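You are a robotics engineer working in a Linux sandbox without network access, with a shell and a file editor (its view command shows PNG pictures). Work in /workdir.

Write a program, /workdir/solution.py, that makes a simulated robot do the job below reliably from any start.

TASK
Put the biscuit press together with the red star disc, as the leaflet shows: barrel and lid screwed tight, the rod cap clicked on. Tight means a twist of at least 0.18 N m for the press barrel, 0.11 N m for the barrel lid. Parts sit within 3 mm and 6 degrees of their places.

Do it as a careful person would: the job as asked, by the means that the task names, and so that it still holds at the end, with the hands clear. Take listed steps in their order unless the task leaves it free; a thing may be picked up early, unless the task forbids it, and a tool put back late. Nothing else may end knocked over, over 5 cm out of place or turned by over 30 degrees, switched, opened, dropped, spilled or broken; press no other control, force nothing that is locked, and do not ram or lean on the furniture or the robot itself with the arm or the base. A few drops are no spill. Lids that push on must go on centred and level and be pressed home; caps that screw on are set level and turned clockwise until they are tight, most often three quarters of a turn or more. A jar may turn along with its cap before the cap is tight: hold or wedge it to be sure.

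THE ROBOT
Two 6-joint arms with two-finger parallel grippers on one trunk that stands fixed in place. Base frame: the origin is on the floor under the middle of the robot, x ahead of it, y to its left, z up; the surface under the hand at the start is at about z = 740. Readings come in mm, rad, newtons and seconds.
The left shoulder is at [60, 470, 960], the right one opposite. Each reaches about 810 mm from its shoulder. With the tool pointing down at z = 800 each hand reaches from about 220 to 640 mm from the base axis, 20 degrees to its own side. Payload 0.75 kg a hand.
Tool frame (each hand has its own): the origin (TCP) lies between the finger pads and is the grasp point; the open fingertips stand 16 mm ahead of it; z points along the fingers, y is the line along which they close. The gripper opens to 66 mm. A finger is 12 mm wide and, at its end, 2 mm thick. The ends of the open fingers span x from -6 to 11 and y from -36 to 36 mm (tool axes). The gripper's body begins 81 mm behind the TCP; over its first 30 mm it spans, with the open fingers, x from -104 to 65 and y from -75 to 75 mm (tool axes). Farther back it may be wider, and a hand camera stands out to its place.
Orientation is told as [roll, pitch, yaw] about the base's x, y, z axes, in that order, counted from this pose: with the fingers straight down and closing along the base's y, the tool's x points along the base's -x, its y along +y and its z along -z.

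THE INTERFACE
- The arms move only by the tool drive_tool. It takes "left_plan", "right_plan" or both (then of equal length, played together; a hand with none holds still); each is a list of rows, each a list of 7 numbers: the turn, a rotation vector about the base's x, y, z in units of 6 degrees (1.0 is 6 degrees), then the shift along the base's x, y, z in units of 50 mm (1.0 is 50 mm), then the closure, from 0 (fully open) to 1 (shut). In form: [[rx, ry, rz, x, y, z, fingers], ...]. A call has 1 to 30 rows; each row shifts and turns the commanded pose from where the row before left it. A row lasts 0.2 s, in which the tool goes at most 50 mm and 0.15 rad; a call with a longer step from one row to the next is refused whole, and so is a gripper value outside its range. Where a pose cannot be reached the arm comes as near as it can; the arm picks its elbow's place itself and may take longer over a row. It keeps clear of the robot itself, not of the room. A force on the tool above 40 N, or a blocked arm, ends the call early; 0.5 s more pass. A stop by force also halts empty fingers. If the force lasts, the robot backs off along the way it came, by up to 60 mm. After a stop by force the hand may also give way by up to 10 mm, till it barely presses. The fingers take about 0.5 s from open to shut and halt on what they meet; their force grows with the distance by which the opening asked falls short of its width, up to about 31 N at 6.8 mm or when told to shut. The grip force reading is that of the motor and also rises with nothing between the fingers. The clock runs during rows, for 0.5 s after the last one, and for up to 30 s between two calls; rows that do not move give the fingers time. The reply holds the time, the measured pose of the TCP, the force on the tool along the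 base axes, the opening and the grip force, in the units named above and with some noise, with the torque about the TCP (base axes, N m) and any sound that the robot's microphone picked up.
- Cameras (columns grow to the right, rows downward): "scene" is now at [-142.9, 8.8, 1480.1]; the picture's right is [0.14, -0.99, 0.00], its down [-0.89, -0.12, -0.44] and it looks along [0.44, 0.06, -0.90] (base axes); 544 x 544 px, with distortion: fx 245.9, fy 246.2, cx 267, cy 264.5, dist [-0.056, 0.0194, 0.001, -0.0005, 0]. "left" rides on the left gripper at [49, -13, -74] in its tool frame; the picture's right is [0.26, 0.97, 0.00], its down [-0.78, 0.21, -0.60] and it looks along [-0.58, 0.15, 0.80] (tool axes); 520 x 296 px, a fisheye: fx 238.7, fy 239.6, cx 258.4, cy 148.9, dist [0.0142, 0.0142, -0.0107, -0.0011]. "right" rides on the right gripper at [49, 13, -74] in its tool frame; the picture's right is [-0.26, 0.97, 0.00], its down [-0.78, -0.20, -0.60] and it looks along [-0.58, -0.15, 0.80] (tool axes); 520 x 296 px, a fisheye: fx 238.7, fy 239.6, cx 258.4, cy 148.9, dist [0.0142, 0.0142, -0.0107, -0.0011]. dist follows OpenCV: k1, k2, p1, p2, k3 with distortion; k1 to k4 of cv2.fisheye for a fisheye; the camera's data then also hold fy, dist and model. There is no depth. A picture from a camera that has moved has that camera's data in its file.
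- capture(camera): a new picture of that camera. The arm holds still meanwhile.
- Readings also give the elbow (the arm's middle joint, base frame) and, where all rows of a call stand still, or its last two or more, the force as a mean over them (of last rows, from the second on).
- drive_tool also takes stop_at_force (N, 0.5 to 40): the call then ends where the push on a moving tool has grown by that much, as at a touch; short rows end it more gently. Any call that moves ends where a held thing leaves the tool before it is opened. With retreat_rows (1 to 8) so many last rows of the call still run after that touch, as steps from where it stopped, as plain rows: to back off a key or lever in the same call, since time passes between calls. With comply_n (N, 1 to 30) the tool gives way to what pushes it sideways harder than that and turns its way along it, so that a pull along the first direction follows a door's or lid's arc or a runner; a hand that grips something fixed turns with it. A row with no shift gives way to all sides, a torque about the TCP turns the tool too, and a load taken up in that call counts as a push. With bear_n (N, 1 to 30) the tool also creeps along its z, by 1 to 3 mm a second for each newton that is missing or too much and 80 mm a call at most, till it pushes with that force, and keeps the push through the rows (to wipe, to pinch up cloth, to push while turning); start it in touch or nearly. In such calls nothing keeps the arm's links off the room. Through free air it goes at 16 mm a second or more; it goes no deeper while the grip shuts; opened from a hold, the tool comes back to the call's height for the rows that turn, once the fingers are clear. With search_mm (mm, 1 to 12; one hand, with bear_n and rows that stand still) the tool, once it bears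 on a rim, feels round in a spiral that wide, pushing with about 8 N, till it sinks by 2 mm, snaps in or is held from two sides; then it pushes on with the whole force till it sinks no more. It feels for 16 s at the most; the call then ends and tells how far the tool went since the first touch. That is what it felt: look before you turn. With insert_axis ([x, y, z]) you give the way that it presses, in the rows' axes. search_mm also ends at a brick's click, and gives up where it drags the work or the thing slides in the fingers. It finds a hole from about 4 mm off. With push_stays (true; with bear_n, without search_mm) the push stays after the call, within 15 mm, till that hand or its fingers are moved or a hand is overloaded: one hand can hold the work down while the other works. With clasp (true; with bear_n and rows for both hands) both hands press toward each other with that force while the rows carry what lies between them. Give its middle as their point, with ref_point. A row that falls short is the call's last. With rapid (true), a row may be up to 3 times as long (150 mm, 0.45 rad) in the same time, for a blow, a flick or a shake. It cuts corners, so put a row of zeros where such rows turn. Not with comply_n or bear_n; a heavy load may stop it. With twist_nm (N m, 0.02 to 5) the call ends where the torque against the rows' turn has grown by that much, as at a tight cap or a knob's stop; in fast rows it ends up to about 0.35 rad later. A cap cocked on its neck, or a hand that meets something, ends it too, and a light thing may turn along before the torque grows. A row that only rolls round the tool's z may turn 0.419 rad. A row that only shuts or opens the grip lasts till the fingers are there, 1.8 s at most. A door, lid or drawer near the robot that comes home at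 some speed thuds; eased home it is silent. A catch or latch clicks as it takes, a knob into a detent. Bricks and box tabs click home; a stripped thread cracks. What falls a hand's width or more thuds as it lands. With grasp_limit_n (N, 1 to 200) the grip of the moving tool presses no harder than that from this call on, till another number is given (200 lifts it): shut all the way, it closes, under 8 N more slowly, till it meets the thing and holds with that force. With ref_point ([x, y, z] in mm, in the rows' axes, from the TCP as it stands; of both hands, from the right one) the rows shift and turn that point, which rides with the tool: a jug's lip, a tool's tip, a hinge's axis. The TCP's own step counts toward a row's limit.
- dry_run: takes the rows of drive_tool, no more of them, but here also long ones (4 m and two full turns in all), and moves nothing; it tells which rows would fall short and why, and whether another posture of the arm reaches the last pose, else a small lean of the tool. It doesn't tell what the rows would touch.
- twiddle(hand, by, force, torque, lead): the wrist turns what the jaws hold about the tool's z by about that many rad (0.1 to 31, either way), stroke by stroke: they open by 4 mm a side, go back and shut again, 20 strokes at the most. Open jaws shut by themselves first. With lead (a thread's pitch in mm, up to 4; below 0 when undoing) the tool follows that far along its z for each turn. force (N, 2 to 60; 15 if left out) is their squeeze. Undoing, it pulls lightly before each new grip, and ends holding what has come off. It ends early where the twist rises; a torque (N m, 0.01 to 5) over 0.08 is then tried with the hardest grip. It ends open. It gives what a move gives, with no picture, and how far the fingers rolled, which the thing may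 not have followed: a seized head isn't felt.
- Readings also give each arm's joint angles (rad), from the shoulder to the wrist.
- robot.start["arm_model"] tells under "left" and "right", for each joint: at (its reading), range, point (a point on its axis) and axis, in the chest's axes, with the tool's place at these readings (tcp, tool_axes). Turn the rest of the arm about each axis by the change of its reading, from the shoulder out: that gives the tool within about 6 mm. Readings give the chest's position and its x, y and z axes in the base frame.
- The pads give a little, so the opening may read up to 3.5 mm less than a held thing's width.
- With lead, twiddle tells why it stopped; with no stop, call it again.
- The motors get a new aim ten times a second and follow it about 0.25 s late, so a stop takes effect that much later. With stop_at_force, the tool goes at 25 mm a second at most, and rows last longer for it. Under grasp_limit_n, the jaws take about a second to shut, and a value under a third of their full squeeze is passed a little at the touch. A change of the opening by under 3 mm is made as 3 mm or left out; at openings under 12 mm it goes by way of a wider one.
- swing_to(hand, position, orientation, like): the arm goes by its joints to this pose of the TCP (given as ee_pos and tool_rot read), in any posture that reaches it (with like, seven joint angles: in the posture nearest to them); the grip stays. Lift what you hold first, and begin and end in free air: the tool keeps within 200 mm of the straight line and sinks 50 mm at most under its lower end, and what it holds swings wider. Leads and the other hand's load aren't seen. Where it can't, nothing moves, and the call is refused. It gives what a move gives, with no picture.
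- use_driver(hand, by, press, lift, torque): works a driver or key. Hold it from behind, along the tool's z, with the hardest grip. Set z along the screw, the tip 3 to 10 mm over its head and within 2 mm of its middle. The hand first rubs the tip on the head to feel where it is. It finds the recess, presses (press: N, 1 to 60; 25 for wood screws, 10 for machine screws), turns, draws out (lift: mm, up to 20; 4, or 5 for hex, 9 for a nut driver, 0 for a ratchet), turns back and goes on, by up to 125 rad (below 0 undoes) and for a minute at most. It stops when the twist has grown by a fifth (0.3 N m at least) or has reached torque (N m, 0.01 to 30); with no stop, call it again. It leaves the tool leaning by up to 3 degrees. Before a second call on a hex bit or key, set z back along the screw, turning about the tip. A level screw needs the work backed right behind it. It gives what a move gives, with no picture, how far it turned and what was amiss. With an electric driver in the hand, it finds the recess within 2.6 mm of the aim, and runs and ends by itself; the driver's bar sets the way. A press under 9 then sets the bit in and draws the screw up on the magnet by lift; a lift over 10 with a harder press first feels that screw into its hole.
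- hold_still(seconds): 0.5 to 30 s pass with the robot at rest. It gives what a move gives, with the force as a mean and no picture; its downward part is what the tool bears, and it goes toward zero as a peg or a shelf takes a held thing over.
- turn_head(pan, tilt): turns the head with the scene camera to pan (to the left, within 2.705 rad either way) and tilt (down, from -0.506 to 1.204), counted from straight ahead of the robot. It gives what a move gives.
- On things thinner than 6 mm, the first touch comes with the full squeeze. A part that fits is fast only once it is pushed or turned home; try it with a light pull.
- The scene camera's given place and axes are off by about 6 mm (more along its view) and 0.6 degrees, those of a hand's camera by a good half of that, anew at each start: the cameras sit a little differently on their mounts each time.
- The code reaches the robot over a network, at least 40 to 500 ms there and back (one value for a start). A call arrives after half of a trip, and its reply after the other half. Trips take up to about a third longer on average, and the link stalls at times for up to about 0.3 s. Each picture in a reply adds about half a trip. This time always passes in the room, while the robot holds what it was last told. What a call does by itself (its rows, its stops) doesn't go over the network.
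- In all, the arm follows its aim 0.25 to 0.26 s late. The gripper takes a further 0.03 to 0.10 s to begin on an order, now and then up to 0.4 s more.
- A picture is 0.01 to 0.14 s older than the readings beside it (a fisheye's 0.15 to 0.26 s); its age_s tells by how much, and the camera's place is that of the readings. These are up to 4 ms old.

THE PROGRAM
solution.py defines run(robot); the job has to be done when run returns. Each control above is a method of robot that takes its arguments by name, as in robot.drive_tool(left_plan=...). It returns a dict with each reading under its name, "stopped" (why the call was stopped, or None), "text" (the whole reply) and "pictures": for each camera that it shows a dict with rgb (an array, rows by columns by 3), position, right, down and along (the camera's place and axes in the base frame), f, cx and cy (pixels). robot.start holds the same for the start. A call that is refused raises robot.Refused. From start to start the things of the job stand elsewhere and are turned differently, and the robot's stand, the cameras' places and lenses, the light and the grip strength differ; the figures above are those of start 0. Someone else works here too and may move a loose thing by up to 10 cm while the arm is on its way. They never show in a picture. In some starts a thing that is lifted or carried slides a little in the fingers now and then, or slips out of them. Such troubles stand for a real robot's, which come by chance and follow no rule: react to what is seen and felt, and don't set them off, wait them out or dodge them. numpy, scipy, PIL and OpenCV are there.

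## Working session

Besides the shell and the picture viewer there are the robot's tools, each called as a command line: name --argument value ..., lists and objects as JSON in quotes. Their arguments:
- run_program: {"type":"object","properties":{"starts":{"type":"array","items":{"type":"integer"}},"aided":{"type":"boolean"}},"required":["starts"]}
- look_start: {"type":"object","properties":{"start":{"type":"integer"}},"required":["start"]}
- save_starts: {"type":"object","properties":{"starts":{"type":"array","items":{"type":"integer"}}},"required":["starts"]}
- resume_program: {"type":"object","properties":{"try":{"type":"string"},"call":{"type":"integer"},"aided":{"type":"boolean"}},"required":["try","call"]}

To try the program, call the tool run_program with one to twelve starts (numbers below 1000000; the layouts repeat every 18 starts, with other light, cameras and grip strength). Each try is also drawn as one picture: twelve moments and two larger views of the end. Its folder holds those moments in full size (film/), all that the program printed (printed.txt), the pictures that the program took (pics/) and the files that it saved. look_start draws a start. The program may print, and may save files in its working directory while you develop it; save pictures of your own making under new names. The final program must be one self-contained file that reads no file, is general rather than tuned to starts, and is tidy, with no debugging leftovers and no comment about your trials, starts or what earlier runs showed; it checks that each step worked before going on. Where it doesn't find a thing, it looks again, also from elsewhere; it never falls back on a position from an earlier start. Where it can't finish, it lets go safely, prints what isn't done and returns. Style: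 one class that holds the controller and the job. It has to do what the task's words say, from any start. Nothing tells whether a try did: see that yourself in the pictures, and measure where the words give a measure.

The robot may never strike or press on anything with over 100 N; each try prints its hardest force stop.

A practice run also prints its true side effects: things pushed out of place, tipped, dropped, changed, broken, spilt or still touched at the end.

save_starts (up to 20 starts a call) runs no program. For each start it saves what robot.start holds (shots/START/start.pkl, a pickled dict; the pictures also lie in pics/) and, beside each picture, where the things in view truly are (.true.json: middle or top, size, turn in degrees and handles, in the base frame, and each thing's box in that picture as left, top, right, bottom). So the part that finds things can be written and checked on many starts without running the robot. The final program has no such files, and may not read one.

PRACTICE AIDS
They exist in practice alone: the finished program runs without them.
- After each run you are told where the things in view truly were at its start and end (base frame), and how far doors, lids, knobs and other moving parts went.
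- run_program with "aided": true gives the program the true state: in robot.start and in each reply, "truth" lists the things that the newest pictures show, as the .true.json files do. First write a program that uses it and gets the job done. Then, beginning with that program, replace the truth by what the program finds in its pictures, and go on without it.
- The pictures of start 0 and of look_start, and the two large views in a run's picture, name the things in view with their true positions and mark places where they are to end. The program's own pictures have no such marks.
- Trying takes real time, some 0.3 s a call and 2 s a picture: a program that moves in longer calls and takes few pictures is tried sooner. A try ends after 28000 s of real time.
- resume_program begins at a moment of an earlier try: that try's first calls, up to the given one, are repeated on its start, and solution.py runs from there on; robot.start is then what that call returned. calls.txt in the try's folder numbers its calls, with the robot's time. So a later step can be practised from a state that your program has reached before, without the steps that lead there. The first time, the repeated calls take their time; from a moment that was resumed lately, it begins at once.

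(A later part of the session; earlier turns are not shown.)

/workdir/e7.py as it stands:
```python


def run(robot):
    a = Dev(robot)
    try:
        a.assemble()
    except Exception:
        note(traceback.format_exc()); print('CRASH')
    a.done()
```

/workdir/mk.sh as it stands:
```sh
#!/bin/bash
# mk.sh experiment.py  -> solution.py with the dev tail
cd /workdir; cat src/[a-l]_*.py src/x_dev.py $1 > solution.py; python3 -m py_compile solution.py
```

```bash
cd /workdir && cat src/e_plan.py src/g_steps.py src/x_dev.py
```

```text
    # ---- Planning

    def obstacles(self, hand, ignore=(), other_arm=True, drop=0.0):
        """Points on everything that a hand has to keep clear of; the other hand is about to go down by `drop`."""
        ignore = {hand, *self.riders(hand), *ignore}
        points = [carry(self.where(name), SKINS[name]) for name, body in self.bodies.items()
                  if name in SKINS and not {name, body.parent} & ignore]
        points.append(np.linspace((PLATE_X, -600, PLATE_Z), (PLATE_X, 600, PLATE_Z), 120))
        if other_arm:
            arm = self.arms[OTHER[hand]]
            for corners in hand_pieces(arm.width):
                edges = np.linspace(corners[:, None], corners[None], 5).reshape(-1, 3)
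                edges = carry(self.where(OTHER[hand]), np.unique(edges.round(), axis=0))
                points += [edges - UP * depth for depth in np.linspace(0, drop, 1 + int(np.ceil(drop / 35)))]
            elbow, wrist, _, _ = links(arm.shoulder, arm.q)
            points += [np.linspace(elbow, wrist, 10) + 45 * way for way in np.vstack([np.eye(3), -np.eye(3)])]
        return np.vstack(points)

    def clearance(self, tools, width, points, load=None, floor=BOARD_Z):
        """The least gap at each tool pose; the hand's body has to keep 10 mm more than the fingers."""
        pieces = hand_pieces(width) + ([] if load is None else [load])
        gaps = np.full(len(tools), 60.0)
        for i, corners in enumerate(pieces):
            extra = 10 if 2 <= i < 2 + len(HAND_BOXES) else 0
            placed = carry(tools, corners)
            gaps = np.minimum(gaps, placed[..., 2].min(1) - (BOARD_Z if extra else floor) - extra)
            gaps = np.minimum(gaps, np.maximum(placed[..., 0] - PLATE_X, placed[..., 2] - PLATE_Z).min(1) - 10)
            planes = np.unique(ConvexHull(corners).equations.round(3), axis=0).astype(np.float32)
            for k in np.flatnonzero(gaps > -5):
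                near = points[((points > placed[k].min(0) - 40) & (points < placed[k].max(0) + 40)).all(1)]
                if len(near):
                    local = (near - tools[k, :3, 3]) @ tools[k, :3, :3]
                    gaps[k] = min(gaps[k], (local @ planes[:, :3].T + planes[:, 3]).max(1).min() - extra)
        return gaps

    def load(self, hand):
        for name in self.riders(hand):
            return carry(self.bodies[name].local, drum(RADIUS[name], 0, HEIGHT[name]))

    def home(self, hand):
        side = np.sign(self.arms[hand].shoulder[1])
        return np.array([-side * 0.5, -0.55, 2.1, 0.0, 1.45, 0.0])

    def route(self, hand, goal):
        """The postures on a way to a goal that is clear of everything known, or None."""
        arm = self.arms[hand]
        points, load = self.obstacles(hand), self.load(hand)

        def gaps(path):
            return self.clearance(forward(arm.shoulder, path + arm.error[:6]), arm.width, points, load)

        def raised(q, rise):
            tool = forward(arm.shoulder, q + arm.error[:6])
            inward = unit((arm.shoulder - tool[:3, 3]) * (1, 1, 0))
            lifted = self.nearest_posture(hand, shift(*(rise * (UP + 0.35 * inward))) @ tool, q)
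            return np.clip(lifted, JOINT_LOW, JOINT_HIGH)

        routes = [[]] + [route for rise in (40, 90, 150) for route in (
            [raised(arm.q, rise)], [raised(goal, rise)], [raised(arm.q, rise), raised(goal, rise)])]
        for _ in range(40):
            middle = raised(arm.q + (goal - arm.q) * self.random.random(6), 80)
            middle[:3] += (self.home(hand) - middle)[:3] * self.random.random(3)
            routes.append([raised(arm.q, 60 * self.random.random()), middle,
                           raised(goal, 60 * self.random.random())])
        ends = gaps(np.array([arm.q, goal]))
        best = (-np.inf, None)
        for route in routes:
            stops = [arm.q, *route, goal]
            path = np.vstack([np.linspace(a, b, int(np.abs((b - a) * (3, 3, 3, 1.5, 1.5, 1)).max() / 0.12) + 2)
                              for a, b in zip(stops, stops[1:])])
            tips = forward(arm.shoulder, path)[:, :3, 3]
            needed = np.minimum(np.min([ends[i] - 1 + 0.15 * np.linalg.norm(tips - tips[-i], axis=1)
                                        for i in (0, 1)], axis=0), 20)
            best = max(best, ((gaps(path) - needed).min(), stops[1:]), key=lambda option: option[0])
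            if best[0] > 0:
                break
        return best[1] if best[0] > -10 else None

    def follow(self, hand, route):
        if route is None:
            raise RuntimeError(f"there is no clear way for the {hand} hand")
        for q in route:
            if self.swing(hand, q):
                raise RuntimeError(f"the {hand} arm was stopped on its way")

    def travel(self, hand, goal):
        self.follow(hand, self.route(hand, goal))

    def park(self, hand):
        if np.abs(self.arms[hand].q - self.home(hand))[:3].max() > 0.1:
            self.travel(hand, np.r_[self.home(hand)[:5], np.clip(self.arms[hand].q[5], -0.5, 0.5)])

    def make_room(self, hand, point):
        other = OTHER[hand]
        if np.linalg.norm((self.where(other)[:3, 3] - point)[:2]) < 330:
            self.park(other)

    def rate_poses(self, hand, stages, width, points, floor=BOARD_Z):
        """Costs of short moves, each given as its tool poses (stage, move, 4, 4), and their first postures."""
        q, cost = self.postures(hand, stages)
        cost = cost.max(0) + np.where(np.abs(np.diff(q, axis=0)).max((0, 3), initial=0) > 1.2, np.inf, 0)
        cost += 0.1 * np.abs(q[0] - self.arms[hand].q)[..., 3:].sum(-1)
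        q, cost = q[0, np.arange(len(cost)), cost.argmin(1)], cost.min(1)
        for tools in stages[::-1]:
            live = np.flatnonzero(np.isfinite(cost))
            gaps = self.clearance(tools[live], width, points, floor=floor)
            cost[live] += np.where(gaps < 0, np.inf, 4 * np.exp(-np.abs(gaps) / 4)) / len(stages)
        return q, cost

    def watch(self, hand, target, distances=(135, 165, 200, 250), leans=(10, 22, 34, 46, 58), aside=0.0, drop=0.0):
        """Brings a hand's camera to look slantwise at a point, past the other hand; False if it can't."""
        arm = self.arms[hand]
        way, lean, distance = (grid.ravel() for grid in np.meshgrid(
            np.arange(0, 360, 12) * DEG, np.array(leans) * DEG, distances))
        camera = self.bodies[hand + " camera"].local[:3, 3]
        sight = unit([-0.45, -camera[1] / 110, 0.89])
        rotation = turn(way[:, None] * UP) @ TOOL_DOWN @ turn(lean[:, None] * (0, -1, 0))
        tools = pose(rotation, target) @ pose(position=-camera - distance[:, None] * sight)
        eyes = carry(tools, camera[None])[:, 0]
        q, cost = self.rate_poses(hand, tools[None], OPEN + 24, self.obstacles(hand, drop=drop))
        cost += (distance / 110)**2 + ((lean - np.mean(leans) * DEG) / (25 * DEG))**2
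        cost += 20 * (eyes[:, 0] < PLATE_X + 10)
        cost += 2 * angle((eyes - target)[:, :2], (turn(aside * UP) @ (arm.shoulder - target))[:2])**2
        for corners in hand_pieces(self.arms[OTHER[hand]].width)[2:]:
            cost += 20 * behind_piece(carry(self.where(OTHER[hand]), corners), eyes, target, 8)
        self.set_fingers(hand, OPEN)
        for _ in range(4):
            best = cost.argmin()
            route = self.route(hand, q[best]) if np.isfinite(cost[best]) else None
            if route is not None:
                self.follow(hand, route)
                return True
            cost[np.linalg.norm(eyes - eyes[best], axis=1) < 50] = np.inf
        return False

    # ---- The job

    def place_press(self):
        """Stands the ring, with what is on it, where both hands reach well above it, unless it is about there."""
        name = self.base
        if not self.holder(name):
            self.locate(name)
        if self.bodies[name].play < 1:
            return
        cost = np.max([spacing_from(arm.shoulder) for arm in self.arms.values()], 0)
        cost += 3 * np.maximum(310 - GROUND[..., 0], 0)
        site = shift(*self.free_spot(RADIUS[name], cost, self.stack() + sum(map(self.riders, HANDS), [])))
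        miss = inverse(site) @ self.where(name)
        self.trace('site', site[:3, 3], miss[:3, 3])
        if self.holder(name) or np.linalg.norm(miss[:2, 3]) > 25 or miss[2, 2] < np.cos(4 * DEG):
            way = [shift(z=30) @ site, site]
            self.set_down(self.take(name, way), name, way)
        part = self.where(name)
        upright = pose(align(part[:3, 2], UP) @ part[:3, :3], (*part[:2, 3], TABLE_Z))
        self.correct(name, None, upright, np.diag([0, 0, 1 / 0.3, 1 / (0.2 * DEG), 1 / (0.2 * DEG), 0])**2)
        self.bodies[name].play = 0.05

    def fit_disc(self):
        if hand := self.bring("disc"):
            self.feed(hand, "disc", None, 40, 1.2, 0.8)
            self.release(hand, "disc", 20)
        self.seat("disc", 20, 0.3)

    def fit_barrel(self):
        if hand := self.bring("barrel"):
            self.feed(hand, "barrel", None, 40, 3, 0.8)
            self.lower(hand, "barrel", None, 33)
            self.release(hand, "barrel", 35)
        self.screw("barrel", 0.28, 28)
        self.merge(["ring", "disc", "barrel"], "open press")

    def fit_piston(self):
        """The piston is a push fit. It is started here, and the rod pushes it home."""
        if hand := self.bring("piston"):
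            self.feed(hand, "piston", None, 128, 6, 0.7, 28)
            self.lower(hand, "piston", None, 111, 28)
            self.release(hand, "piston", self.height_of("piston"), opening=6)
        self.bodies["piston"].play = 0.4

    def fit_rod(self):
        if "socket" not in self.bodies:
            self.locate("racked rod")
            self.merge(["racked rod"], "socket")
            self.put("rod", "socket", np.eye(4), [0.3] * 3 + [0.5 * DEG] * 2 + [1e-3])
            self.bodies["rod"].evidence = SURE_EVIDENCE
        if hand := self.bring("rod"):
            self.feed(hand, "rod", "piston", self.height_of("piston") + 38, 7, 1.0, 12)
            self.lower(hand, "rod", None, 31, 30)
            self.seat("piston", max(28, min(self.height_of("piston"), self.height_of("rod") - 13)), 0.1)
            self.release(hand, "rod", 41)
        del self.bodies["piston"]
        self.seat("rod", 41, 0.3)

    def fit_lid(self):
        """The lid's hole passes the rod's tip and then its shoulder before the lid meets the barrel."""
        if hand := self.bring("lid"):
            self.feed(hand, "lid", "rod", 187, 7, 0.8)
            self.lower(hand, "lid", "rod", 159)
            self.feed(hand, "lid", "rod", 153, 7, 0.6)
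            self.lower(hand, "lid", None, 133)
            self.feed(hand, "lid", None, 128, 2.5, 0.8)
            self.lower(hand, "lid", None, 121)
            self.release(hand, "lid", 124, back=70)
        self.screw("lid", 0.2, 116)
        self.merge(["open press", "lid"], "closed press")
        self.seat("rod", 41, 0.12)

    def fit_grip(self):
        if hand := self.bring("grip"):
            self.feed(hand, "grip", "rod", 200, 6, 0.6, 10)
            self.lower(hand, "grip", "rod", 165, 10)
            self.release(hand, "grip", 167)
        self.merge(["rod", "grip"], "plunger")
        self.snapped = False

    def fit_cap(self):
        """The cap is pressed on as it is held; if the fingers slide before it snaps, their tips press on its top."""
        if hand := self.bring("cap"):
            self.feed(hand, "cap", "plunger", 200, 4, 0.5)
            self.lower(hand, "cap", "plunger", 191)
            self.snap_on(hand, (10, 15, 20), 4)
            self.release(hand, "cap", 192)
        if not self.snapped:
            self.seat("cap", 192.5, 0.15, 1)
            hand = self.approach("cap", FINGERTIPS, [])
            self.set_fingers(hand, 0)
            self.line(hand, shift(z=-9) @ self.where(hand), speed=2, touching=True)
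            self.snap_on(hand, (12, 18, 24, 29, 33), 7)
            self.release(hand, "cap", 192, opening=OPEN)
        if not self.snapped:
            raise RuntimeError("the cap wasn't heard to click")

    def snap_on(self, hand, forces, travel):
        lowest = self.where(hand)[2, 3] - travel
        for force in forces:
            if not self.snapped:
                self.press(hand, self.level(200, "plunger")[:3, 3], force, lowest)
                self.trace('snap_on', force, self.where(hand)[2, 3] - lowest, self.reply[hand + "_ft_force"], self.true("cap", "ring"))

    def persist(self, step):
        """Tries a step again and again, each time from where things have got to; returns what is amiss, if anything."""
        for _ in range(ATTEMPTS):
            try:
                return step()
            except (RuntimeError, self.robot.Refused) as trouble:
                self.trace('SETBACK', step.__name__, trouble)
                amiss = str(trouble)
        return amiss

    def stand_clear(self):
        """Puts down whatever is still held and takes the hands away."""
        for hand in HANDS:
            for name in self.riders(hand):
                if self.entered(name):
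                    self.let_go(hand, self.base)
                else:
                    self.check_hold(hand, name)
                    self.restage(name, [])
        for hand in sorted(HANDS, key=lambda side: -self.where(side)[2, 3]):
            self.park(hand)

    def assemble(self):
        steps = {"find the parts": self.survey, "put in the red disc": self.fit_disc,
                 "screw in the barrel": self.fit_barrel, "put in the piston": self.fit_piston,
                 "put in the rod": self.fit_rod, "screw on the lid": self.fit_lid,
                 "put on the grip": self.fit_grip, "click on the cap": self.fit_cap}
        for count, step in enumerate(steps.values()):
            if amiss := self.persist(step):
                print(f"Stopped because {amiss}. Not done: {', '.join(list(steps)[count:])}.")
                break
            self.trace('CHECKPOINT', step.__name__)
        if amiss := self.persist(self.stand_clear):
            print(f"The hands may not be clear, because {amiss}.")


import pickle, time, copy, traceback
np.set_printoptions(precision=1, suppress=True, linewidth=220)
TN = {'biscuit press foot ring': 'ring', 'red star disc': 'disc', 'piston': 'piston', 'press barrel': 'barrel', 'barrel lid': 'lid', 'wooden palm grip': 'grip', 'rod cap': 'cap', 'plunger rod': 'rod', 'leaflet': 'leaflet', 'yellow round disc': 'yellow disc', 'blue flower disc': 'blue disc'}


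LOG = open('log.txt', 'w', buffering=1)


def note(*a):
    print(*a, file=LOG)


class Spy:
    def __init__(s, robot):
        s.robot, s.n, s.start, s.Refused, s.truth, s.calls = robot, 0, robot.start, robot.Refused, {}, []
        s.note(robot.start)

    def note(s, r):
        for t in r.get('truth') or []:
            if t['name'] in TN: s.truth[TN[t['name']]] = t

    def __getattr__(s, k):
        def f(**kw):
            s.n += 1
            r = getattr(s.robot, k)(**kw); s.note(r)
            s.calls.append((s.n, k, kw, {a: b for a, b in r.items() if a != 'pictures'}))
            if r.get('stopped'): note(f'  #{s.n} {k} STOPPED', r['stopped'], '|', r['text'][:200].replace('\n', ' '))
            for line in r.get('text', '').split('\n'):
                if any(w in line.lower() for w in ('sound', 'heard', 'click', 'thud', 'crack')): note(f'  #{s.n} SOUND', line[:200])
            return r
        return f


class Dev(PressAssembler):
    def __init__(s, robot):
        s.views, s.states, s.t0, s.points = [], [], time.time(), {}
        super().__init__(Spy(robot))

    def say(s, *a):
        note(f'#{s.robot.n} t{s.reply["time"]:.0f}', *[round(float(x), 2) if isinstance(x, float) else x for x in a])

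    def trace(s, *a):
        if a[0] == 'CHECKPOINT':
            s.compare(*([n for n in s.bodies if n in PROFILES] if a[1] == 'survey' else s.stack())); s.checkpoint(a[1])
        else: s.flush(); s.say(*a)
        if a[0] == 'SETBACK': s.points[f'setback{s.robot.n}'] = (s.robot.n, s.snapshot())

    def restage(s, name, places):
        s.say('RESTAGE', name); s.quiet = True
        try: super().restage(name, places)
        finally: s.quiet = False

    def find_loose(s, name):
        s.say('FIND', name); super().find_loose(name)

    def sight_edges(s, picture, name, *a):
        super().sight_edges(picture, name, *a)
        if s.last_fit is not None: s.fits.append((name, s.last_fit.score > GOOD_SCORE, s.last_fit, np.zeros(6)))

    def find_on(s, holder, name, heights):
        r = super().find_on(holder, name, heights); f = s.last_fit
        if f is not None: s.fits.append((name, r, f, np.zeros(6)))
        s.flush(); return r

    def plan_grasp(s, name, hold, places, part=None):
        p = super().plan_grasp(name, hold, places, part)
        if not getattr(s, 'quiet', 0): s.say('plan', name, p.hand, f'cost {p.cost:.1f} lean {p.lean / DEG:.0f} h {hold.height} w {p.width}', p.q)
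        return p

    def approach(s, *a):
        s.quiet = False; return super().approach(*a)

    def grip(s, hand, name, hold):
        d = s.relative(name, hand)[0]
        s.say('grip', name, 'at', carry(d, hold.height * UP[None])[0] - hold.point, 'axis', d[:3, 2] / DEG)
        try: super().grip(hand, name, hold)
        finally: s.say('   width', s.arms[hand].width, s.reply[hand + '_grasp_force'])

    def detect(s, picture, name, least=LEAST_EVIDENCE):
        r = super().detect(picture, name, least)
        if r:
            s.fits.append((name, r, s.last_fit, np.zeros(6))); s.say('detected', name, '%.2f' % s.bodies[name].evidence, s.where(name)[:3, 3], 'tilt %.0f' % (angle(s.where(name)[:3, 2], UP) / DEG))
        return r

    def true(s, *names):
        return [(n, t['centre'], t['tilt'], t['yaw']) for n in names for t in [s.robot.truth.get(n)] if t]

    def snapshot(s):
        return copy.deepcopy({k: v for k, v in s.__dict__.items() if k not in ('robot', 'points', 'views', 'states', 'last_fit', 'reply', 'pic', 'fits', 'bare_table')})

    def take_picture(s, hand, shot=None):
        s.flush()
        p = super().take_picture(hand, shot); s.pic, s.fits = p, []
        s.states.append(dict(n=s.robot.n, hand=hand, state=s.snapshot(), shot={k: v for k, v in vars(p).items() if k not in ('smooth', 'maps', 'given', 'hand', 'camera', 'edges', 'classes', 'red')}, truth=dict(s.robot.truth), fits=s.fits))
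        return p

    def observe(s, picture, name):
        before = s.relative(name, picture.camera)[0]
        r = super().observe(picture, name); f = s.last_fit
        if f is not None:
            d = difference(before @ shift(z=HEIGHT[name] / 2), f.pose @ shift(z=HEIGHT[name] / 2))
            s.fits.append((name, r, f, d))
        return r

    def flush(s):
        if getattr(s, 'pic', None) is None or not s.fits: return
        s.say(s.pic.hand[0], ' | '.join(f"{n}{'' if r else '?' if r is None else '!'} {f.score:.2f}/{f.count} d{np.linalg.norm(d[:3]):.1f},{np.linalg.norm(d[3:5]) / DEG:.1f} s{getattr(f, 'surprise', 0):.0f}" for n, r, f, d in s.fits))
        s.pic = None

    def look(s, *a, **k):
        r = super().look(*a, **k); s.flush(); return r

    def compare(s, *names):
        for n in names:
            T = s.where(n); t = s.robot.truth.get({'racked rod': 'rod', 'open press': 'ring', 'closed press': 'ring', 'plunger': 'rod'}.get(n, n))
            rel = inverse(s.where(s.base)) @ T if s.base in s.bodies else T
            s.say('   ', n, 'est', carry(T, UP[None] * HEIGHT[n] / 2)[0], 'tilt %.1f' % (angle(T[:3, 2], UP) / DEG), 'rel', rel[:3, 3], 'true', t and (t['centre'], t['tilt'], t['yaw']))

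    def checkpoint(s, tag):
        s.flush(); s.say('CHECKPOINT', tag); s.points[tag] = (s.robot.n, s.snapshot())

    @classmethod
    def resume(cls, robot, folder, tag=None, n=None):
        s = cls.__new__(cls); L = pickle.load(open(f'/workdir/runs/{folder}/log.pkl', 'rb'))
        s.views, s.states, s.t0, s.points = [], [], time.time(), {}
        k, state = L['points'][tag] if tag else (n, next((x['state'] for x in L['states'] if x['n'] == n), L['end']))
        s.__dict__.update(state); s.t0 = time.time(); s.robot = Spy(robot); s.robot.n = k
        s.bare_table = L['maps']; s.read(robot.start)
        for a in s.arms.values():
            if hasattr(a, 'hold'): a.hold = next((h for h in HOLDS.values() if (h.radius, h.height, h.leans) == (a.hold.radius, a.hold.height, a.hold.leans)), a.hold)
        return s

    def done(s):
        s.flush()
        pickle.dump(dict(states=s.states, calls=s.robot.calls, end=s.snapshot(), points=s.points, maps=s.bare_table), open('log.pkl', 'wb'))
        note('real', round(time.time() - s.t0), 'cpu', round(time.process_time()), 'pics', len(s.states), 'errors', {h: (a.error[:6] / DEG).round(1).tolist() for h, a in s.arms.items()})
```

```bash
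cd /workdir && cat src/f_job.py
```

```text
    # ---- Handling

    def holder(self, name):
        parent = self.bodies[name].parent if name in self.bodies else None
        return parent if parent in HANDS else None

    def around(self, hand, name, place):
        """The obstacles to putting a part at a place; the press is none if that is where it goes."""
        onto_press = np.linalg.norm((place - self.where(self.base))[:2, 3]) < 15
        return self.obstacles(hand, [name] + [self.base] * int(onto_press), other_arm=False)

    def plan_grasp(self, name, hold, places, part=None):
        """Picks hand, grasp and opening so that the part can be taken and brought to the poses `places`."""
        part, leans = self.where(name) if part is None else part, np.array(hold.leans) * DEG
        spin, lean = (grid.ravel() for grid in np.meshgrid(SPINS, leans))
        grasps = grasp_pose(hold, spin, lean)
        floor = min(BOARD_Z, carry(part, SKINS[name])[:, 2].min())
        options = []
        for hand in [hand for hand in HANDS if self.riders(hand) in ([], [name])]:
            cost = 0.4 * np.arange(len(leans))
            if len(places):
                stages = np.array([place @ grasps for place in places])
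                there = self.rate_poses(hand, stages, 2 * hold.radius + 10, self.around(hand, name, places[-1]),
                                        TABLE_Z - 3)[1]
                cost += there.reshape(len(leans), -1).min(1)
            cost = np.repeat(cost, len(SPINS))
            stages = np.array([part @ grasps @ shift(z=-back) for back in (hold.standoff + 30, hold.standoff, 0)])
            points = self.obstacles(hand, [name], other_arm=False)
            for width, penalty in ((min(OPEN, 2 * hold.radius + 20), 0), (2 * hold.radius + 9, 1.5)):
                q, here = self.rate_poses(hand, stages, width, points, floor)
                best = (cost + here).argmin()
                options.append(Record(cost=(cost + here)[best] + penalty, hand=hand, q=q[best], width=width,
                                      tool=part @ grasps[best], lean=lean[best], hold=hold))
        return min(options, key=lambda option: option.cost)

    def plan_carry(self, hand, name, places):
        """The posture, and its cost, for bringing a held part to the poses `places`, turned about its axis at will."""
        spins = pose(turn(SPINS[:, None] * UP))
        stages = np.array([place @ spins @ inverse(self.bodies[name].local) for place in places])
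        q, cost = self.rate_poses(hand, stages, self.arms[hand].width + 6, self.around(hand, name, places[-1]),
                                  TABLE_Z - 6)
        cost += 0.3 * q[:, 5]**2
        return Record(cost=cost.min(), q=q[cost.argmin()])

    def grasp_target(self, name, plan):
        """The planned grasp, brought onto the part's latest pose."""
        part = self.where(name)
        closing = part[:3, :3].T @ plan.tool[:3, 1]
        return part @ grasp_pose(plan.hold, np.array(np.arctan2(-closing[0], closing[1])), plan.lean)

    def recognise(self, hand, name, afresh=False):
        """Looks at a part, and at what it sits on, from near. Afresh, every way that it may lie is tried."""
        picture, parent = self.take_picture(hand), self.bodies[name].parent
        if parent is not None:
            self.observe(picture, parent)
        elif afresh and len(MARKS[name].tilts) > 1:
            tracked = self.evidence(picture, self.unclaimed(picture, name), name, self.track(picture, name))
            if self.detect(picture, name, max(tracked + 0.03, LEAST_EVIDENCE)):
                return True
        return self.observe(picture, name)

    def approach(self, name, hold, places):
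        """Brings the open fingers round a part, guided by the hand's camera."""
        for _ in range(4):
            plan = self.plan_grasp(name, hold, places)
            if not np.isfinite(plan.cost):
                raise RuntimeError(f"the {name} can't be taken as it lies")
            hand, before = plan.hand, self.where(name)
            self.make_room(hand, plan.tool[:3, 3])
            self.set_fingers(hand, OPEN)
            self.travel(hand, plan.q)
            if not self.recognise(hand, name, afresh=True):
                self.doubt(name, "isn't where it was seen")
            now = self.where(name)
            if np.linalg.norm((now - before)[:3, 3]) < 20 and angle(now[:3, 2], before[:3, 2]) < 9 * DEG:
                break
        else:
            self.doubt(name, "doesn't lie still")
        self.line(hand, self.grasp_target(name, plan) @ shift(z=-hold.standoff))
        if not self.recognise(hand, name):
            self.line(hand, self.where(hand) @ shift(z=-30))
            self.doubt(name, "isn't where it was seen")
        self.set_fingers(hand, plan.width)
        target = self.grasp_target(name, plan)
        self.trim(hand, target @ shift(z=-hold.standoff), hold.point, 1.5)
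        self.line(hand, target @ shift(z=-1), speed=5)
        self.recognise(hand, name)
        self.trim(hand, self.grasp_target(name, plan), hold.point, 0.7, 1.1 if name == "disc" else 0.7)
        return hand

    def grip(self, hand, name, hold):
        """Shuts the fingers on a part, which they draw to their middle."""
        self.attach(name, hand)
        self.arms[hand].hold, self.bodies[name].play = hold, 1.0
        self.set_fingers(hand, 0)
        self.check_hold(hand, name)
        body, middle = self.bodies[name], adjoint(shift(z=hold.height))
        self.covariance[body.at, body.at] += middle @ np.diag([1, 1, 0.7, 2 * DEG, 2 * DEG, 0])**2 @ middle.T
        centre = carry(body.local, hold.height * UP[None])[0] * (1, 0, 1)
        axis = body.local[:3, 2]
        pinched = pose(align(axis, unit(axis * (1, 0, 1))) @ body.local[:3, :3], centre) @ shift(z=-hold.height)
        closing = pinched[1, :3]
        rows = np.array([np.r_[closing, 0, 0, 0] / 0.5, np.r_[0, 0, 0, np.cross(UP, closing)] / (1 * DEG)])
        rows = rows @ np.linalg.inv(middle)
        self.correct(name, hand, pinched, rows.T @ rows)

    def check_hold(self, hand, name):
        """Ends the attempt if the fingers' opening says that they don't hold the part; it is taken to have fallen."""
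        if abs(self.arms[hand].width - 2 * self.arms[hand].hold.radius + 1.5) > 3.5:
            self.let_go(hand, None, back=25)
            if self.bodies[name].parent is None:
                part = self.where(name)
                self.bodies[name].local = shift(z=min(0, BOARD_Z - carry(part, SKINS[name])[:, 2].min())) @ part
            self.doubt(name, "isn't between the fingers")

    def let_go(self, hand, parent, back=45.0, opening=10.0):
        """Opens a little and draws the fingers back."""
        self.relax(hand)
        for name in self.riders(hand):
            self.attach(name, parent)
            self.loosen(name, [1] * 3 + [1 * DEG] * 2 + [0])
        self.set_fingers(hand, self.arms[hand].width + opening)
        self.line(hand, self.where(hand) @ shift(z=-back), speed=6)

    def pick(self, name, hold, places):
        """Grips a part and lifts it clear of what it lies on or in, unless it is on its way into the press."""
        hand = self.approach(name, hold, places)
        parent = self.bodies[name].parent
        self.grip(hand, name, hold)
        if not self.entered(name):
            lift = {None: 30, "socket": 45}.get(parent) or SEATS[name].entry + 15 - self.height_of(name)
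            self.line(hand, shift(z=lift) @ self.where(hand), speed=6)
            self.check_hold(hand, name)
        self.look(hand, [name])
        return hand

    def take(self, name, places):
        """Gets a part into a hand in such a way that it can be brought to the poses `places`."""
        for _ in range(3):
            hand = self.holder(name)
            if hand is None:
                self.locate(name)
                if np.isfinite(self.plan_grasp(name, HOLDS[name], places).cost):
                    hand = self.pick(name, HOLDS[name], places)
            if hand is not None:
                self.check_hold(hand, name)
                if self.arms[hand].hold is HOLDS[name] and np.isfinite(self.plan_carry(hand, name, places).cost):
                    return hand
            self.restage(name, places)
        raise RuntimeError(f"the {name} can't be taken in a way that suits")

    def restage(self, name, places):
        """Takes a part in any way, and puts it down at a spot from which it can be brought to `places`."""
        hand, options = self.holder(name), []
        cost = 0.2 * spacing_from(self.middle(name)) + 3 * np.maximum(330 - GROUND[..., 0], 0)
        cost += 3 * np.maximum(170 - spacing_from(self.middle(self.base)), 0) * (name != self.base)
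        for arm in self.arms.values():
            spot = self.free_spot(np.hypot(RADIUS[name], HEIGHT[name] / 2),
                                  cost + np.abs(spacing_from(arm.shoulder) - 380), [name])
            for rest in resting_poses(name, spot):
                way = [shift(z=35) @ rest, rest]
                onward = self.plan_grasp(name, HOLDS[name], places, rest).cost + 2 * (rest[2, 2] < 0.5)
                if np.isfinite(onward) and hand:
                    options.append((onward + self.plan_carry(hand, name, way).cost, None, way))
                elif np.isfinite(onward):
                    options += [(onward + 0.5 * rank + self.plan_grasp(name, hold, way).cost, hold, way)
                                for rank, hold in enumerate(SPARE_HOLDS[name])]
        cost, hold, way = min(options, key=lambda option: option[0], default=(np.inf, None, None))
        if not np.isfinite(cost):
            self.doubt(name, "can't be moved as it lies")
        self.set_down(hand or self.pick(name, hold, way), name, way)

    def carry_to(self, hand, name, places):
        plan = self.plan_carry(hand, name, places)
        if not np.isfinite(plan.cost):
            raise RuntimeError(f"the {name} can't be brought to its place as it is held")
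        self.make_room(hand, places[0][:3, 3])
        self.travel(hand, plan.q)
        self.check_hold(hand, name)

    def tool_for(self, hand, name, place):
        """The tool pose that brings a held part onto the axis and height of `place` with the least turn."""
        part = self.where(name)
        goal = pose(align(part[:3, 2], place[:3, 2]) @ part[:3, :3], place[:3, 3])
        return goal @ inverse(self.bodies[name].local)

    def set_down(self, hand, name, way):
        """Puts a held part on the table, at the last of the poses `way`."""
        self.carry_to(hand, name, way)
        self.look(hand, [name])
        above = self.tool_for(hand, name, shift(z=8) @ way[-1])
        self.line(hand, above)
        self.trim(hand, above, self.arms[hand].hold.point, 1.2)
        self.line(hand, shift(z=-12) @ above, speed=2.5, touching=True)
        self.let_go(hand, None)
        self.loosen(name, [2] * 3 + [3 * DEG] * 2 + [0])
        if not self.look(hand, [name])[name]:
            self.doubt(name, "didn't stay where it was put")
        self.bodies[name].evidence = SURE_EVIDENCE

    # ---- Fitting

    def level(self, height, guide=None):
        """The pose on a guide's axis, or the press's, at a height above the press's foot."""
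        axis = self.where(guide or self.base)
        return axis @ shift(z=(carry(self.where(self.base), height * UP[None])[0] - axis[:3, 3]) @ axis[:3, 2])

    def height_of(self, name):
        return self.relative(name, self.base)[0][2, 3]

    def entered(self, name, off=7.0, tilt=12 * DEG):
        """Whether a part is on the press's axis and has begun to go in."""
        part = self.relative(name, self.base)[0]
        return (name in SEATS and np.linalg.norm(part[:2, 3]) < off and part[2, 2] > np.cos(tilt)
                and SEATS[name].low - 5 < part[2, 3] < SEATS[name].entry - 2)

    def seated(self, name):
        return self.entered(name, 4.0, 8 * DEG) and SEATS[name].low < self.height_of(name) < SEATS[name].high

    def seat(self, name, height, play, doubt=0.5):
        """Tells the filter that a part sits on the press's axis, at a height that is known to `doubt`."""
        self.put(name, self.base, shift(z=height), [3 * play, 3 * play, doubt, 3 * DEG * play, 3 * DEG * play, 1e-3])
        self.bodies[name].play, self.bodies[name].evidence = play, SURE_EVIDENCE

    def supervise(self, hand, name, aside=0.0):
        """Sets the other hand's camera on the place where a held part goes in."""
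        point = self.level(min(SEATS[name].entry, self.height_of(name)))[:3, 3]
        self.watch(OTHER[hand], point, aside=aside, drop=max(self.height_of(name) - SEATS[name].end, 0))

    def line_up(self, hand, name, guide, mouth, aside, tolerance):
        """Holds a part just over a mouth, from where the shoulder alone takes it in; both cameras check."""
        names = [*self.stack(), name]
        foot = self.bodies[name].local[:3, 3]
        for _ in range(5):
            self.check_hold(hand, name)
            views = [self.look(side, names) for side in (OTHER[hand], hand)]
            for needed in (self.base, name):
                if not any(view[needed] for view in views):
                    self.doubt(needed, "doesn't show")
            entry = self.level(mouth, guide) @ shift(*aside)
            way = self.rates(hand, entry[:3, 3])[:, 1]
            hover = shift(*(HOVER * way / way[2])) @ entry
            miss = inverse(hover) @ self.where(name)
            self.trace('miss', miss[:3, 3], angle(miss[:3, 2], UP) / DEG)
            off = np.linalg.norm(miss[:2, 3])
            if off < tolerance and abs(miss[2, 3]) < 1.5 and miss[2, 2] > np.cos(1.5 * DEG):
                return
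            target = self.tool_for(hand, name, hover)
            if miss[2, 3] > 5:
                if off > 2:
                    self.line(hand, shift(z=miss[2, 3] - 2) @ target, speed=4)
                self.line(hand, shift(z=1.5) @ target, speed=5)
            self.trim(hand, target, foot, tolerance)
            if off < 1.5 and abs(miss[2, 3]) < 3:
                return

    def feed(self, hand, name, guide, mouth, depth, tolerance, force=0.0):
        """Gets a held part `depth` deep into a narrow mouth, trying round about while it is held up."""
        arm = self.arms[hand]
        if self.height_of(name) < mouth - depth - 1:
            return
        for count, aside in enumerate(SEARCH):
            if count in (2, 6):
                self.supervise(hand, name, (60 if count == 2 else -60) * DEG)
            self.line_up(hand, name, guide, mouth, aside * 0.6 * tolerance, tolerance)
            rate = -self.rates(hand, self.where(name)[:3, 3])[2, 1]
            for extra in (1, 3):
                step = (self.height_of(name) - mouth + depth + extra) / rate
                self.drive(hand, arm.q + np.outer([0.5, 1], [0, step, 0, 0, 0, 0]), touching=True)
                self.trace('sank', name, mouth, self.relative(name, self.base)[0][:3, 3], self.reply[hand + "_ft_force"], self.true(name, "ring"))
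                if self.height_of(name) < mouth - depth:
                    return
            if force:
                lowest = self.where(hand)[2, 3] - (self.height_of(name) - mouth + depth)
                self.press(hand, self.where(name)[:3, 3], force, lowest)
                self.trace('pressed', name, mouth, self.relative(name, self.base)[0][:3, 3], self.reply[hand + "_ft_force"], self.true(name, "ring"))
                if self.height_of(name) < mouth - depth:
                    return
                self.relax(hand)
            self.drive(hand, [arm.q - [0, (mouth + HOVER - min(self.height_of(name), mouth)) / rate, 0, 0, 0, 0]])
        raise RuntimeError(f"the {name} doesn't go in")

    def lower(self, hand, name, guide, height, force=0.0):
        """Lowers a held part along its guide in stages, until it is at a height or held up against a force."""
        load = min(max(self.push(hand) - 3, 0), force)
        for _ in range(30):
            self.check_hold(hand, name)
            before = self.height_of(name)
            if before < height + 1.5:
                break
            stage = max(height, before - (12 if load < 18 else 6))
            self.line(hand, self.tool_for(hand, name, self.level(stage, guide)), speed=4, touching=True,
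                      load=load * self.share(hand, self.where(name)[:3, 3]))
            self.trace('lowered', name, stage, load, self.relative(name, self.base)[0][:3, 3], self.reply[hand + "_ft_force"], self.true(name, "ring"))
            now = self.height_of(name)
            if now > before - 2 and (load >= force or self.push(hand) > force + 3):
                break
            load = np.clip(load + 0.45 * (now - stage), 0, force)

    def bring(self, name):
        """Fetches a part and holds it over the press, under the other hand's camera; None if it already sits."""
        hand = self.holder(name)
        if hand is None or not self.entered(name):
            self.place_press()
        if hand is None:
            self.locate(name)
            if self.seated(name):
                return None
        places = [self.level(SEATS[name].entry + 18), self.level(SEATS[name].end)]
        hand = self.take(name, places)
        if not self.entered(name):
            self.carry_to(hand, name, places)
        self.supervise(hand, name)
        return hand

    def release(self, hand, name, height, **how):
        """Lets go of a part on the press, and checks that it comes to sit at about a height."""
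        self.let_go(hand, self.base, **how)
        self.confirm(name, height)

    def confirm(self, name, height):
        self.put(name, self.base, shift(z=height), np.zeros(6))
        self.locate(name)
        self.trace('confirm', name, height, self.relative(name, self.base)[0][:3, 2:].T)
        if not self.seated(name):
            raise RuntimeError(f"the {name} doesn't sit right")

    def screw(self, name, torque, height):
        """Turns a part clockwise, stroke by stroke, until it takes a torque, and checks that it is down at a height.

        The hand's push holds the press on the table. It is raised as long as the press turns along too early.
        """
        self.seat(name, self.height_of(name), 0.15, 1.5)
        hold = SCREWING_HOLDS[name]
        hand = self.approach(name, hold, [])
        arm, force, twists = self.arms[hand], 10.0, [0.0] * 3
        for _ in range(9):
            self.drive(hand, np.linspace(arm.q, np.r_[arm.q[:5], -STROKE], 12)[1:])
            self.look(hand, self.stack())
            target = self.grasp_target(name, Record(tool=self.where(hand), hold=hold, lean=0.0))
            self.trim(hand, target, hold.point, 0.8)
            arm.hold, lowest = hold, self.where(hand)[2, 3] - 9
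            self.set_fingers(hand, 0)
            self.check_hold(hand, name)
            tight = False
            while arm.q[5] < STROKE - 0.2 and not tight and len(twists) < 150:
                self.press(hand, self.where(name)[:3, 3], force, lowest)
                roll = 0.2 if twists[-1] > 0.11 else min(1.1, STROKE - arm.q[5])
                self.aim_along(hand, [arm.aim + [0, 0, 0, 0, 0, roll]] * 3)
                twists.append(self.reply[hand + "_ft_torque"][2])
                self.trace('turned', arm.q[5], twists[-1], (arm.aim - arm.q - arm.bias)[5] * 1e3, self.reply[hand + "_ee_pos"], self.reply[hand + "_ft_force"], self.true(name, "ring"))
                tight = min(twists[-3:]) > 0.11 and np.mean(twists[-3:]) > torque
                if 0.11 < twists[-1] < torque + 0.02:
                    force = min(force + 3, 27)
            self.loosen(self.base, [3, 3, 0, 0, 0, 0])
            if tight:
                self.release(hand, name, height, back=hold.standoff)
                if abs(self.height_of(name) - height) < 3:
                    return
                break
            self.relax(hand)
            self.set_fingers(hand, OPEN)
            self.loosen(name, [0.2, 0.2, 2, 0, 0, 0])
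        raise RuntimeError(f"the {name} isn't screwed home")
```

```bash
cd /workdir && ./mk.sh e7.py && wc solution.py && cat lg.sh
```

```text
  2033  12579 105863 solution.py
#!/bin/bash
# lg.sh run from to : log between checkpoints, shortened
sed -n "/CHECKPOINT $2/,/CHECKPOINT ${3:-nothing}/p" runs/*$1*/log.txt | sed "s/, ('ring', \[/ R[/; s/\.0,/,/g; s/\.0\]/]/g; s/'//g" | grep -v ' est ' | cut -c1-${W:-170}
```

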